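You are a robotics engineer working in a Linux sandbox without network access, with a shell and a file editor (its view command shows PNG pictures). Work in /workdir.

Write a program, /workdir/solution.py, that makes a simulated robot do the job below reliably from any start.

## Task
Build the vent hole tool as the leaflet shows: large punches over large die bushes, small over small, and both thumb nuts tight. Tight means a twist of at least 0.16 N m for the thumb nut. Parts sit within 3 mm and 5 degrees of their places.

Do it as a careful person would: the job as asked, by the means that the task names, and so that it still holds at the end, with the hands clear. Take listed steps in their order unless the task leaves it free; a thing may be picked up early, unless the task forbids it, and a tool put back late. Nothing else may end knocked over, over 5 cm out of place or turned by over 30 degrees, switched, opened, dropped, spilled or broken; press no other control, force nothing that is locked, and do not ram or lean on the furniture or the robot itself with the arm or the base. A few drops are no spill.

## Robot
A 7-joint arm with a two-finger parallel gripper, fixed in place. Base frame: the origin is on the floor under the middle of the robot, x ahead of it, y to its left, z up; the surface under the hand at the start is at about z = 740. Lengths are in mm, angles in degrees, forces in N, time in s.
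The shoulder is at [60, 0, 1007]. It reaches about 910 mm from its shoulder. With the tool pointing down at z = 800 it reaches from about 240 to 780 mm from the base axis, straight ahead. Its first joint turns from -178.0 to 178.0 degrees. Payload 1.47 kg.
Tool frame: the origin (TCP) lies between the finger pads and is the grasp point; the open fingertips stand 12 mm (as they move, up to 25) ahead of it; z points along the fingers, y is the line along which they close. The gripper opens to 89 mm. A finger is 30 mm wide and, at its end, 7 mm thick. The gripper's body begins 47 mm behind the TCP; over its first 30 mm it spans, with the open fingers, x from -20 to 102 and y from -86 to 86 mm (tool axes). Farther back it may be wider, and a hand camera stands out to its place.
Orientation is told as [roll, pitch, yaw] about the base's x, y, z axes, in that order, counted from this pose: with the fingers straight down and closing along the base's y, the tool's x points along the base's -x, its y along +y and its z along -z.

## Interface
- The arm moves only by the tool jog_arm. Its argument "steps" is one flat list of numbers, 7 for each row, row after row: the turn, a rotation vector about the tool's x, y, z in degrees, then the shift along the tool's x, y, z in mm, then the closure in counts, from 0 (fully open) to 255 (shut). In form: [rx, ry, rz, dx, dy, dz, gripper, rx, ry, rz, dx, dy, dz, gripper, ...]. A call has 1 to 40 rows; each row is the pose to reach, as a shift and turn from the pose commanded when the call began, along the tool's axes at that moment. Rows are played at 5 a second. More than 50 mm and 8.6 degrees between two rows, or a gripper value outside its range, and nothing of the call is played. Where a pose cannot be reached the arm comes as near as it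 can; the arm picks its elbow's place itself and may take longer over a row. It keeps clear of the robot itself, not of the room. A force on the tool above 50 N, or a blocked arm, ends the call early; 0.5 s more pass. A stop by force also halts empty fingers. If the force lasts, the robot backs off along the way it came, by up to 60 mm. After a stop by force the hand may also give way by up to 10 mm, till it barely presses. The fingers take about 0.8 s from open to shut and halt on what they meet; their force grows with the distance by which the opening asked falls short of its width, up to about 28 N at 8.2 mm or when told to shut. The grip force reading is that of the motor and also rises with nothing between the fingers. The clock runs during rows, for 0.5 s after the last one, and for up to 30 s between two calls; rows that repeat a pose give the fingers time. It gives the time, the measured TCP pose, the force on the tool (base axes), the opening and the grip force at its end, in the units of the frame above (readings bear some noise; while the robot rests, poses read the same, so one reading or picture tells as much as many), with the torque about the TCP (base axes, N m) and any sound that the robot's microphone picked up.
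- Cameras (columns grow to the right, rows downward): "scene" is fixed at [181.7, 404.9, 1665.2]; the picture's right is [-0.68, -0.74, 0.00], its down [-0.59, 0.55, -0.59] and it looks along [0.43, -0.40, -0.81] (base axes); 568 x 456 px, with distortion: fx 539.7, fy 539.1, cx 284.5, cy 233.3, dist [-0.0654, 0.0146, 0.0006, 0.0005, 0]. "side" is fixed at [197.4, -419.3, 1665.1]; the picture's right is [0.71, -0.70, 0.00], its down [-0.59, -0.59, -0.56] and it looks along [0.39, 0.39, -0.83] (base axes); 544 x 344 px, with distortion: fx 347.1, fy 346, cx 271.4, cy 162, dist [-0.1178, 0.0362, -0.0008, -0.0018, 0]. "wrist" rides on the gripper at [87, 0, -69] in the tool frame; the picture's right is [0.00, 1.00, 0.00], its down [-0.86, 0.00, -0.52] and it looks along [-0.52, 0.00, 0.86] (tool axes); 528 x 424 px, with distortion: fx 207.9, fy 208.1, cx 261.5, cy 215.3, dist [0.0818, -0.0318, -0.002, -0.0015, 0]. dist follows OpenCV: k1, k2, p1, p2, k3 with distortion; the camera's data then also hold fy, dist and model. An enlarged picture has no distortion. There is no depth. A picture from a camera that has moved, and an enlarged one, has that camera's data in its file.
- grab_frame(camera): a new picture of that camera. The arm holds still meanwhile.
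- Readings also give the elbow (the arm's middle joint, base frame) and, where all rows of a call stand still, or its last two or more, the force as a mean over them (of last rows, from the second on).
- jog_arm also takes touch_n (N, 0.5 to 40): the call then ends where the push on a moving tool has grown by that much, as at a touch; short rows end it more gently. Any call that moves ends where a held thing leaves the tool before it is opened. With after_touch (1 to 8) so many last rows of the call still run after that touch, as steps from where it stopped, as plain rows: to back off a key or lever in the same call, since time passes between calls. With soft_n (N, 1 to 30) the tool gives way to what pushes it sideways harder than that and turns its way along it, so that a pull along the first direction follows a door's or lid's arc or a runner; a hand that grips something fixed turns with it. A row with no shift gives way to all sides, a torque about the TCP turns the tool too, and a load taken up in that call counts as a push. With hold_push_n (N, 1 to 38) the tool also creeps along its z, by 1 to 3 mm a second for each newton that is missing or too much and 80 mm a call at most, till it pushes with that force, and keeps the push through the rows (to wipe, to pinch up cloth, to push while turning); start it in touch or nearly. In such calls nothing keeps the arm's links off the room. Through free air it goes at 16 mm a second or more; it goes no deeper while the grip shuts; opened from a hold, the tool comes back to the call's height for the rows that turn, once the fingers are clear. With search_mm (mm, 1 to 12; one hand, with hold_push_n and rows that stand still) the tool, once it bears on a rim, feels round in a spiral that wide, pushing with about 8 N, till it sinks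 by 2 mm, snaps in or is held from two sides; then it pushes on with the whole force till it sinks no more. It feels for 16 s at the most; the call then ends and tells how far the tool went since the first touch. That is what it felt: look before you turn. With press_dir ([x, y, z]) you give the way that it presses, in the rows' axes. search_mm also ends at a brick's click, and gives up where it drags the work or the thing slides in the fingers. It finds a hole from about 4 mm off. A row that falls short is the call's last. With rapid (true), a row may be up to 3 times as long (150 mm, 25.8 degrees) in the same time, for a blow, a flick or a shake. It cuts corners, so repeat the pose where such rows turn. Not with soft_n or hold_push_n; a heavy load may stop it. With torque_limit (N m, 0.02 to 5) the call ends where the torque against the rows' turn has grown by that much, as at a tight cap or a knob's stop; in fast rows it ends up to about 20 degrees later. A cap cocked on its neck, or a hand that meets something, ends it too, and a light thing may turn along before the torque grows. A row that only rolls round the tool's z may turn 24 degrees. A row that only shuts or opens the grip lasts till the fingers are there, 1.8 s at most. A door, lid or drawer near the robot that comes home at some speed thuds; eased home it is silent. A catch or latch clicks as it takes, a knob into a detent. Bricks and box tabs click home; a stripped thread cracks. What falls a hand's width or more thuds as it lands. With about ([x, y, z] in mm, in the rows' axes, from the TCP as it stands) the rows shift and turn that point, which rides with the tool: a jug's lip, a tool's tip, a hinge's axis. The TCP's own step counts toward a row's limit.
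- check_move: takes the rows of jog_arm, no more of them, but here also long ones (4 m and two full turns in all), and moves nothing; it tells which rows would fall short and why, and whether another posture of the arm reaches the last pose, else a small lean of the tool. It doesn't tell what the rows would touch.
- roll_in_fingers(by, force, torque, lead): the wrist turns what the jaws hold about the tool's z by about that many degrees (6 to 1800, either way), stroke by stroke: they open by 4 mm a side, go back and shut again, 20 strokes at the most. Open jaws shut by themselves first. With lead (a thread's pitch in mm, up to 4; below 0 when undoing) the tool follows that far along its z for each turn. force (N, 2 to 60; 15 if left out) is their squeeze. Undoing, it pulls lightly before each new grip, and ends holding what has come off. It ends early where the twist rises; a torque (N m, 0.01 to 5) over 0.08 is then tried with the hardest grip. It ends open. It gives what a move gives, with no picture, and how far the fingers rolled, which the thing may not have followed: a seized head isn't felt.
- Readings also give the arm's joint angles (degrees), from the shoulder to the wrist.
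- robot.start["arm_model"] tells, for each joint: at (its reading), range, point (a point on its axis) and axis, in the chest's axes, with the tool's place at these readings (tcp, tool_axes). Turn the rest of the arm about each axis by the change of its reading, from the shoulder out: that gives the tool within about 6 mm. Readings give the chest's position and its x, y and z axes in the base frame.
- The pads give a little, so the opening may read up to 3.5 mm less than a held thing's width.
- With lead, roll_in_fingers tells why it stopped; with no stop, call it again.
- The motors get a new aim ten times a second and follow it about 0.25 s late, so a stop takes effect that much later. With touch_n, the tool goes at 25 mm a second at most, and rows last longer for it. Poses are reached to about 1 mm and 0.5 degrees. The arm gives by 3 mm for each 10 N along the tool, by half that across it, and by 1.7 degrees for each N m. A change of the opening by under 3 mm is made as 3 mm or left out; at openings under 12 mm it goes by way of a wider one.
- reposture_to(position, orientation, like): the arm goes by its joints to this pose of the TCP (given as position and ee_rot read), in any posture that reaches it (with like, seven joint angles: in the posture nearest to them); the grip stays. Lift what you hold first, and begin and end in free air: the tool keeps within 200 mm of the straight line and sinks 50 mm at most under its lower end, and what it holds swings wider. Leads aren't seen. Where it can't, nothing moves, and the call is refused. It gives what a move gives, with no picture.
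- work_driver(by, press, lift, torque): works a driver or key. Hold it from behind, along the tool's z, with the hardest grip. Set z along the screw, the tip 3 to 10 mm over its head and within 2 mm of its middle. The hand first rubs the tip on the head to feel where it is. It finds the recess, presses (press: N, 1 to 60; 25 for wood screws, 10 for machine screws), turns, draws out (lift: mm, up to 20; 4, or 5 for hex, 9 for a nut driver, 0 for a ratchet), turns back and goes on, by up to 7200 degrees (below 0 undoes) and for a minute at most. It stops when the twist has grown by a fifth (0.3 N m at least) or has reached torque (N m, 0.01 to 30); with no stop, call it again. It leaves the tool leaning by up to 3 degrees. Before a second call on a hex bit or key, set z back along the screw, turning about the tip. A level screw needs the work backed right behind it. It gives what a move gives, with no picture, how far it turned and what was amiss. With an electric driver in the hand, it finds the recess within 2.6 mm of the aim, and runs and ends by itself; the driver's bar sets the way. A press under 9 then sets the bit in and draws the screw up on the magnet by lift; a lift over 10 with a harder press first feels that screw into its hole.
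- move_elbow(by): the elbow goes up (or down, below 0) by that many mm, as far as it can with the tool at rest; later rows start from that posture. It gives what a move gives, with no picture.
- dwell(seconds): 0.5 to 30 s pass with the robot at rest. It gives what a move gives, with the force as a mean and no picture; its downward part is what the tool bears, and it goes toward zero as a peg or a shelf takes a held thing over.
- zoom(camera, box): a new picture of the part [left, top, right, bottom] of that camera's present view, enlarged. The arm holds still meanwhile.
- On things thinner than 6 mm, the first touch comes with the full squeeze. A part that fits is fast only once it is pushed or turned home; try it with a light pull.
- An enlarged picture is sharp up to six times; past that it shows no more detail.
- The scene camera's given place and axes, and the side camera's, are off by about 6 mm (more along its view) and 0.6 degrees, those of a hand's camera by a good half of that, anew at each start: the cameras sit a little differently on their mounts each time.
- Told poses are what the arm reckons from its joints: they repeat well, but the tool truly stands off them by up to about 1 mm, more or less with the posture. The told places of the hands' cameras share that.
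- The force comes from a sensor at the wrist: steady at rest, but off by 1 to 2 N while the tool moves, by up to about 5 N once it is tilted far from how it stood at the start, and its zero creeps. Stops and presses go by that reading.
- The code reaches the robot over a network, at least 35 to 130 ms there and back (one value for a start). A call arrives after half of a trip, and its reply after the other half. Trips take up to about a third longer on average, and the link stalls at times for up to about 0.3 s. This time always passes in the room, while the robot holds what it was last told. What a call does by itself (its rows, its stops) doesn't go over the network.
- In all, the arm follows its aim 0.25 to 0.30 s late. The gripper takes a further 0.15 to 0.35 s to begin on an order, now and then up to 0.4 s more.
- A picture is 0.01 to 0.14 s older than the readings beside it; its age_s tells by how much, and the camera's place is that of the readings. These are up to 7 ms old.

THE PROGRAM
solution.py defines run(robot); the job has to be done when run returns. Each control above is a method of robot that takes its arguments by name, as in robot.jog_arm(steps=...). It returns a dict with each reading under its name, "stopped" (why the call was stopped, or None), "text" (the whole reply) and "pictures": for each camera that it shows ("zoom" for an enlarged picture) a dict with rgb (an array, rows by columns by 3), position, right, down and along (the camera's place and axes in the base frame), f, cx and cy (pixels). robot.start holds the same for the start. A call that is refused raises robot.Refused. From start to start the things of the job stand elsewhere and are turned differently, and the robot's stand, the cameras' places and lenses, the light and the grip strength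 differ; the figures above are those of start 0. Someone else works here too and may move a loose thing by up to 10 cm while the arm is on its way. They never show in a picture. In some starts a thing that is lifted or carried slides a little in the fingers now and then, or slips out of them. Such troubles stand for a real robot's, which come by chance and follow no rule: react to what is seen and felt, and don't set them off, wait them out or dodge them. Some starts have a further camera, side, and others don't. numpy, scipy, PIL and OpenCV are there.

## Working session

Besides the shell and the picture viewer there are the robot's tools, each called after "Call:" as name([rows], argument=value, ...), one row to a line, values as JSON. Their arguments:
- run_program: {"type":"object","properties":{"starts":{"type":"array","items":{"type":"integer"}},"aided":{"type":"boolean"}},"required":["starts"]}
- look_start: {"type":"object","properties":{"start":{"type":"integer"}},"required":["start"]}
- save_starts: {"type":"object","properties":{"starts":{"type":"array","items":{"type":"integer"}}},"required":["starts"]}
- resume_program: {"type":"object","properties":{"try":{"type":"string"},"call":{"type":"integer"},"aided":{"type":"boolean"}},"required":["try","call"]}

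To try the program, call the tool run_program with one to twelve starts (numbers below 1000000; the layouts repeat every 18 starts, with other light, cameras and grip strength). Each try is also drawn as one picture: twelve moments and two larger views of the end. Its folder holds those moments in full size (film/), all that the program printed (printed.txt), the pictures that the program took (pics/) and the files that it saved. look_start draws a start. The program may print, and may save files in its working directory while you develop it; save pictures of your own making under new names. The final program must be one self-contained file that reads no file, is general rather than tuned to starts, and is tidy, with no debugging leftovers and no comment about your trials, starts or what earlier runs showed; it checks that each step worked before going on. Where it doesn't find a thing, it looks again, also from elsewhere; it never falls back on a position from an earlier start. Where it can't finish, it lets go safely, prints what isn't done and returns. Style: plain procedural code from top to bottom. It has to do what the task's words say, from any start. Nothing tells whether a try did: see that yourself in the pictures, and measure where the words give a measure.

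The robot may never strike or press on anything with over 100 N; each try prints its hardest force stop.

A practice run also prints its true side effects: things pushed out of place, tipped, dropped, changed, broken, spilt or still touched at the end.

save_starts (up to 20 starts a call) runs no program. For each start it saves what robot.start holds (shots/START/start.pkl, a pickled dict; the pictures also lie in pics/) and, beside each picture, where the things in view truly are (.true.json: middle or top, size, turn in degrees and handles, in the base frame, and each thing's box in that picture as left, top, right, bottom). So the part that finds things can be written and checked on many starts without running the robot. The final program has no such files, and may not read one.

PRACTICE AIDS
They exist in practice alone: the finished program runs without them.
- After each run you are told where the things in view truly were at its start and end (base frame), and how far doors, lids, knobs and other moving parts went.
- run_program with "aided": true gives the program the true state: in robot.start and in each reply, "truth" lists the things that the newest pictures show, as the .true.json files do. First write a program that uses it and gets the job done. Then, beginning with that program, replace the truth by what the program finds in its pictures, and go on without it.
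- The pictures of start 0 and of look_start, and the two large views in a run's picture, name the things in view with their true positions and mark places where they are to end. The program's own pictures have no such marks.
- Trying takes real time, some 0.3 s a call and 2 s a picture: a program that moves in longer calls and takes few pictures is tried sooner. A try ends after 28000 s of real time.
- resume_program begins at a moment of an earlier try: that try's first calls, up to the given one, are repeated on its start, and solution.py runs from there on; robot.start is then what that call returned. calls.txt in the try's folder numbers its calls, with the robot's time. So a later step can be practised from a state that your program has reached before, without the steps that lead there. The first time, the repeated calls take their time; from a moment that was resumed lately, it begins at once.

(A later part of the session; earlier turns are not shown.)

View /workdir/pics/a.png

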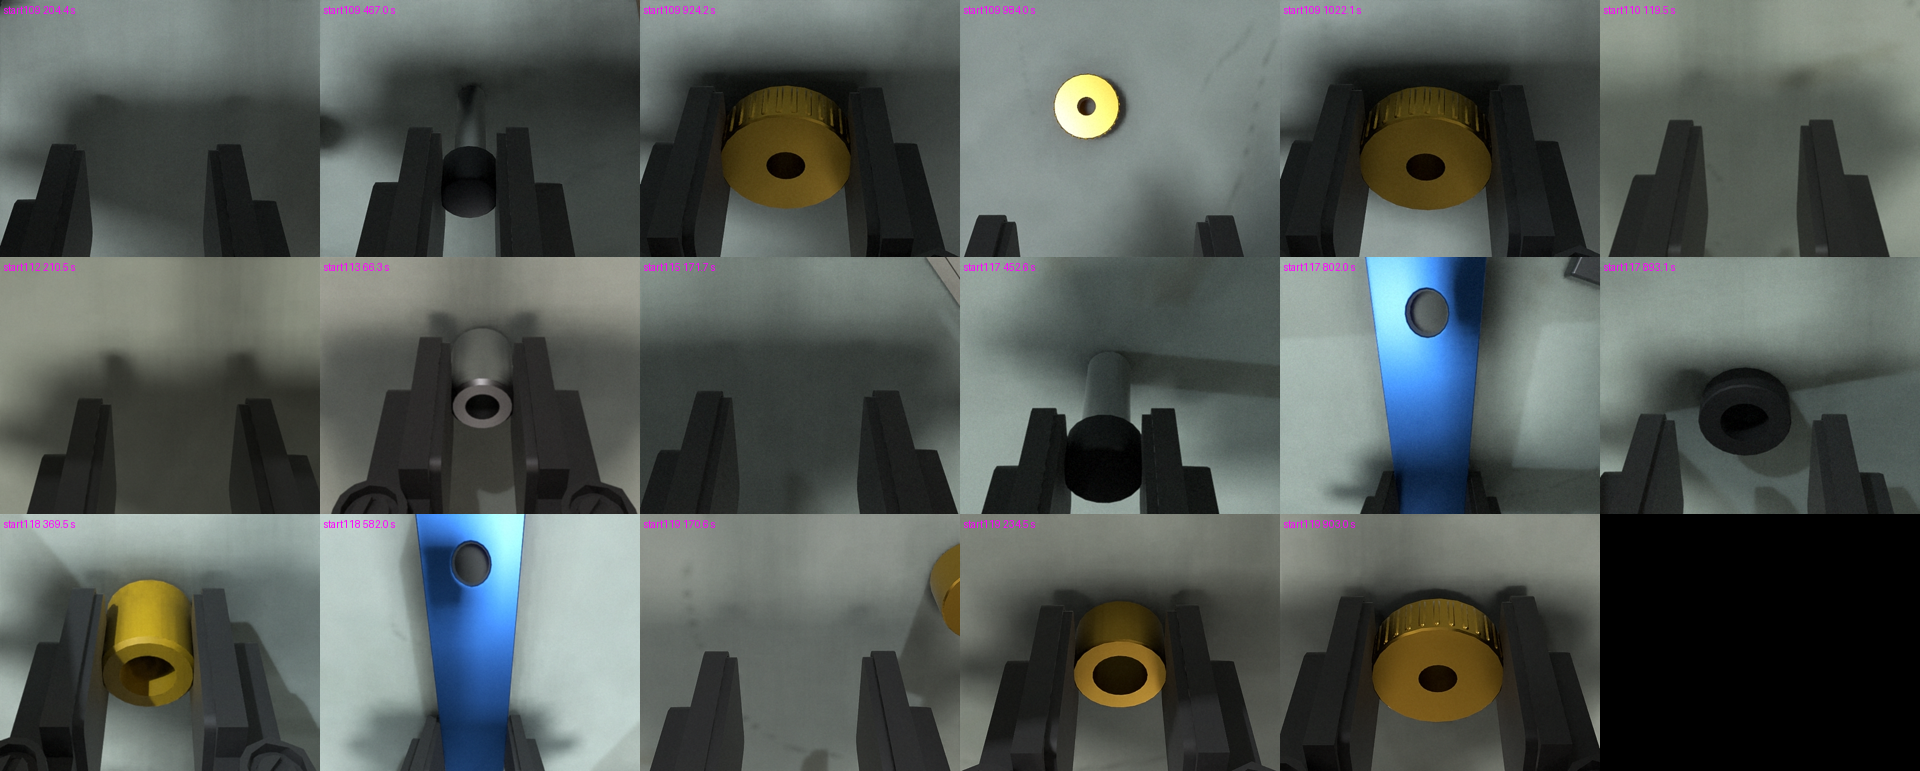

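```bash
cd /workdir && ls -la solution.py && (f=$(find . -name 'final_041.py' | head -1); echo $f; cmp solution.py "$f" && echo identical) ; python3 -c "import ast;ast.parse(open('solution.py').read());print('parses')"; wc -l solution.py; grep -nE "open\(|truth|pickle|imwrite|np\.load|np\.save" solution.py | head
```

```text
-rw-r--r-- 1 agent agent 100703 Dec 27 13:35 solution.py
./final_041.py
identical
parses
2096 solution.py
```

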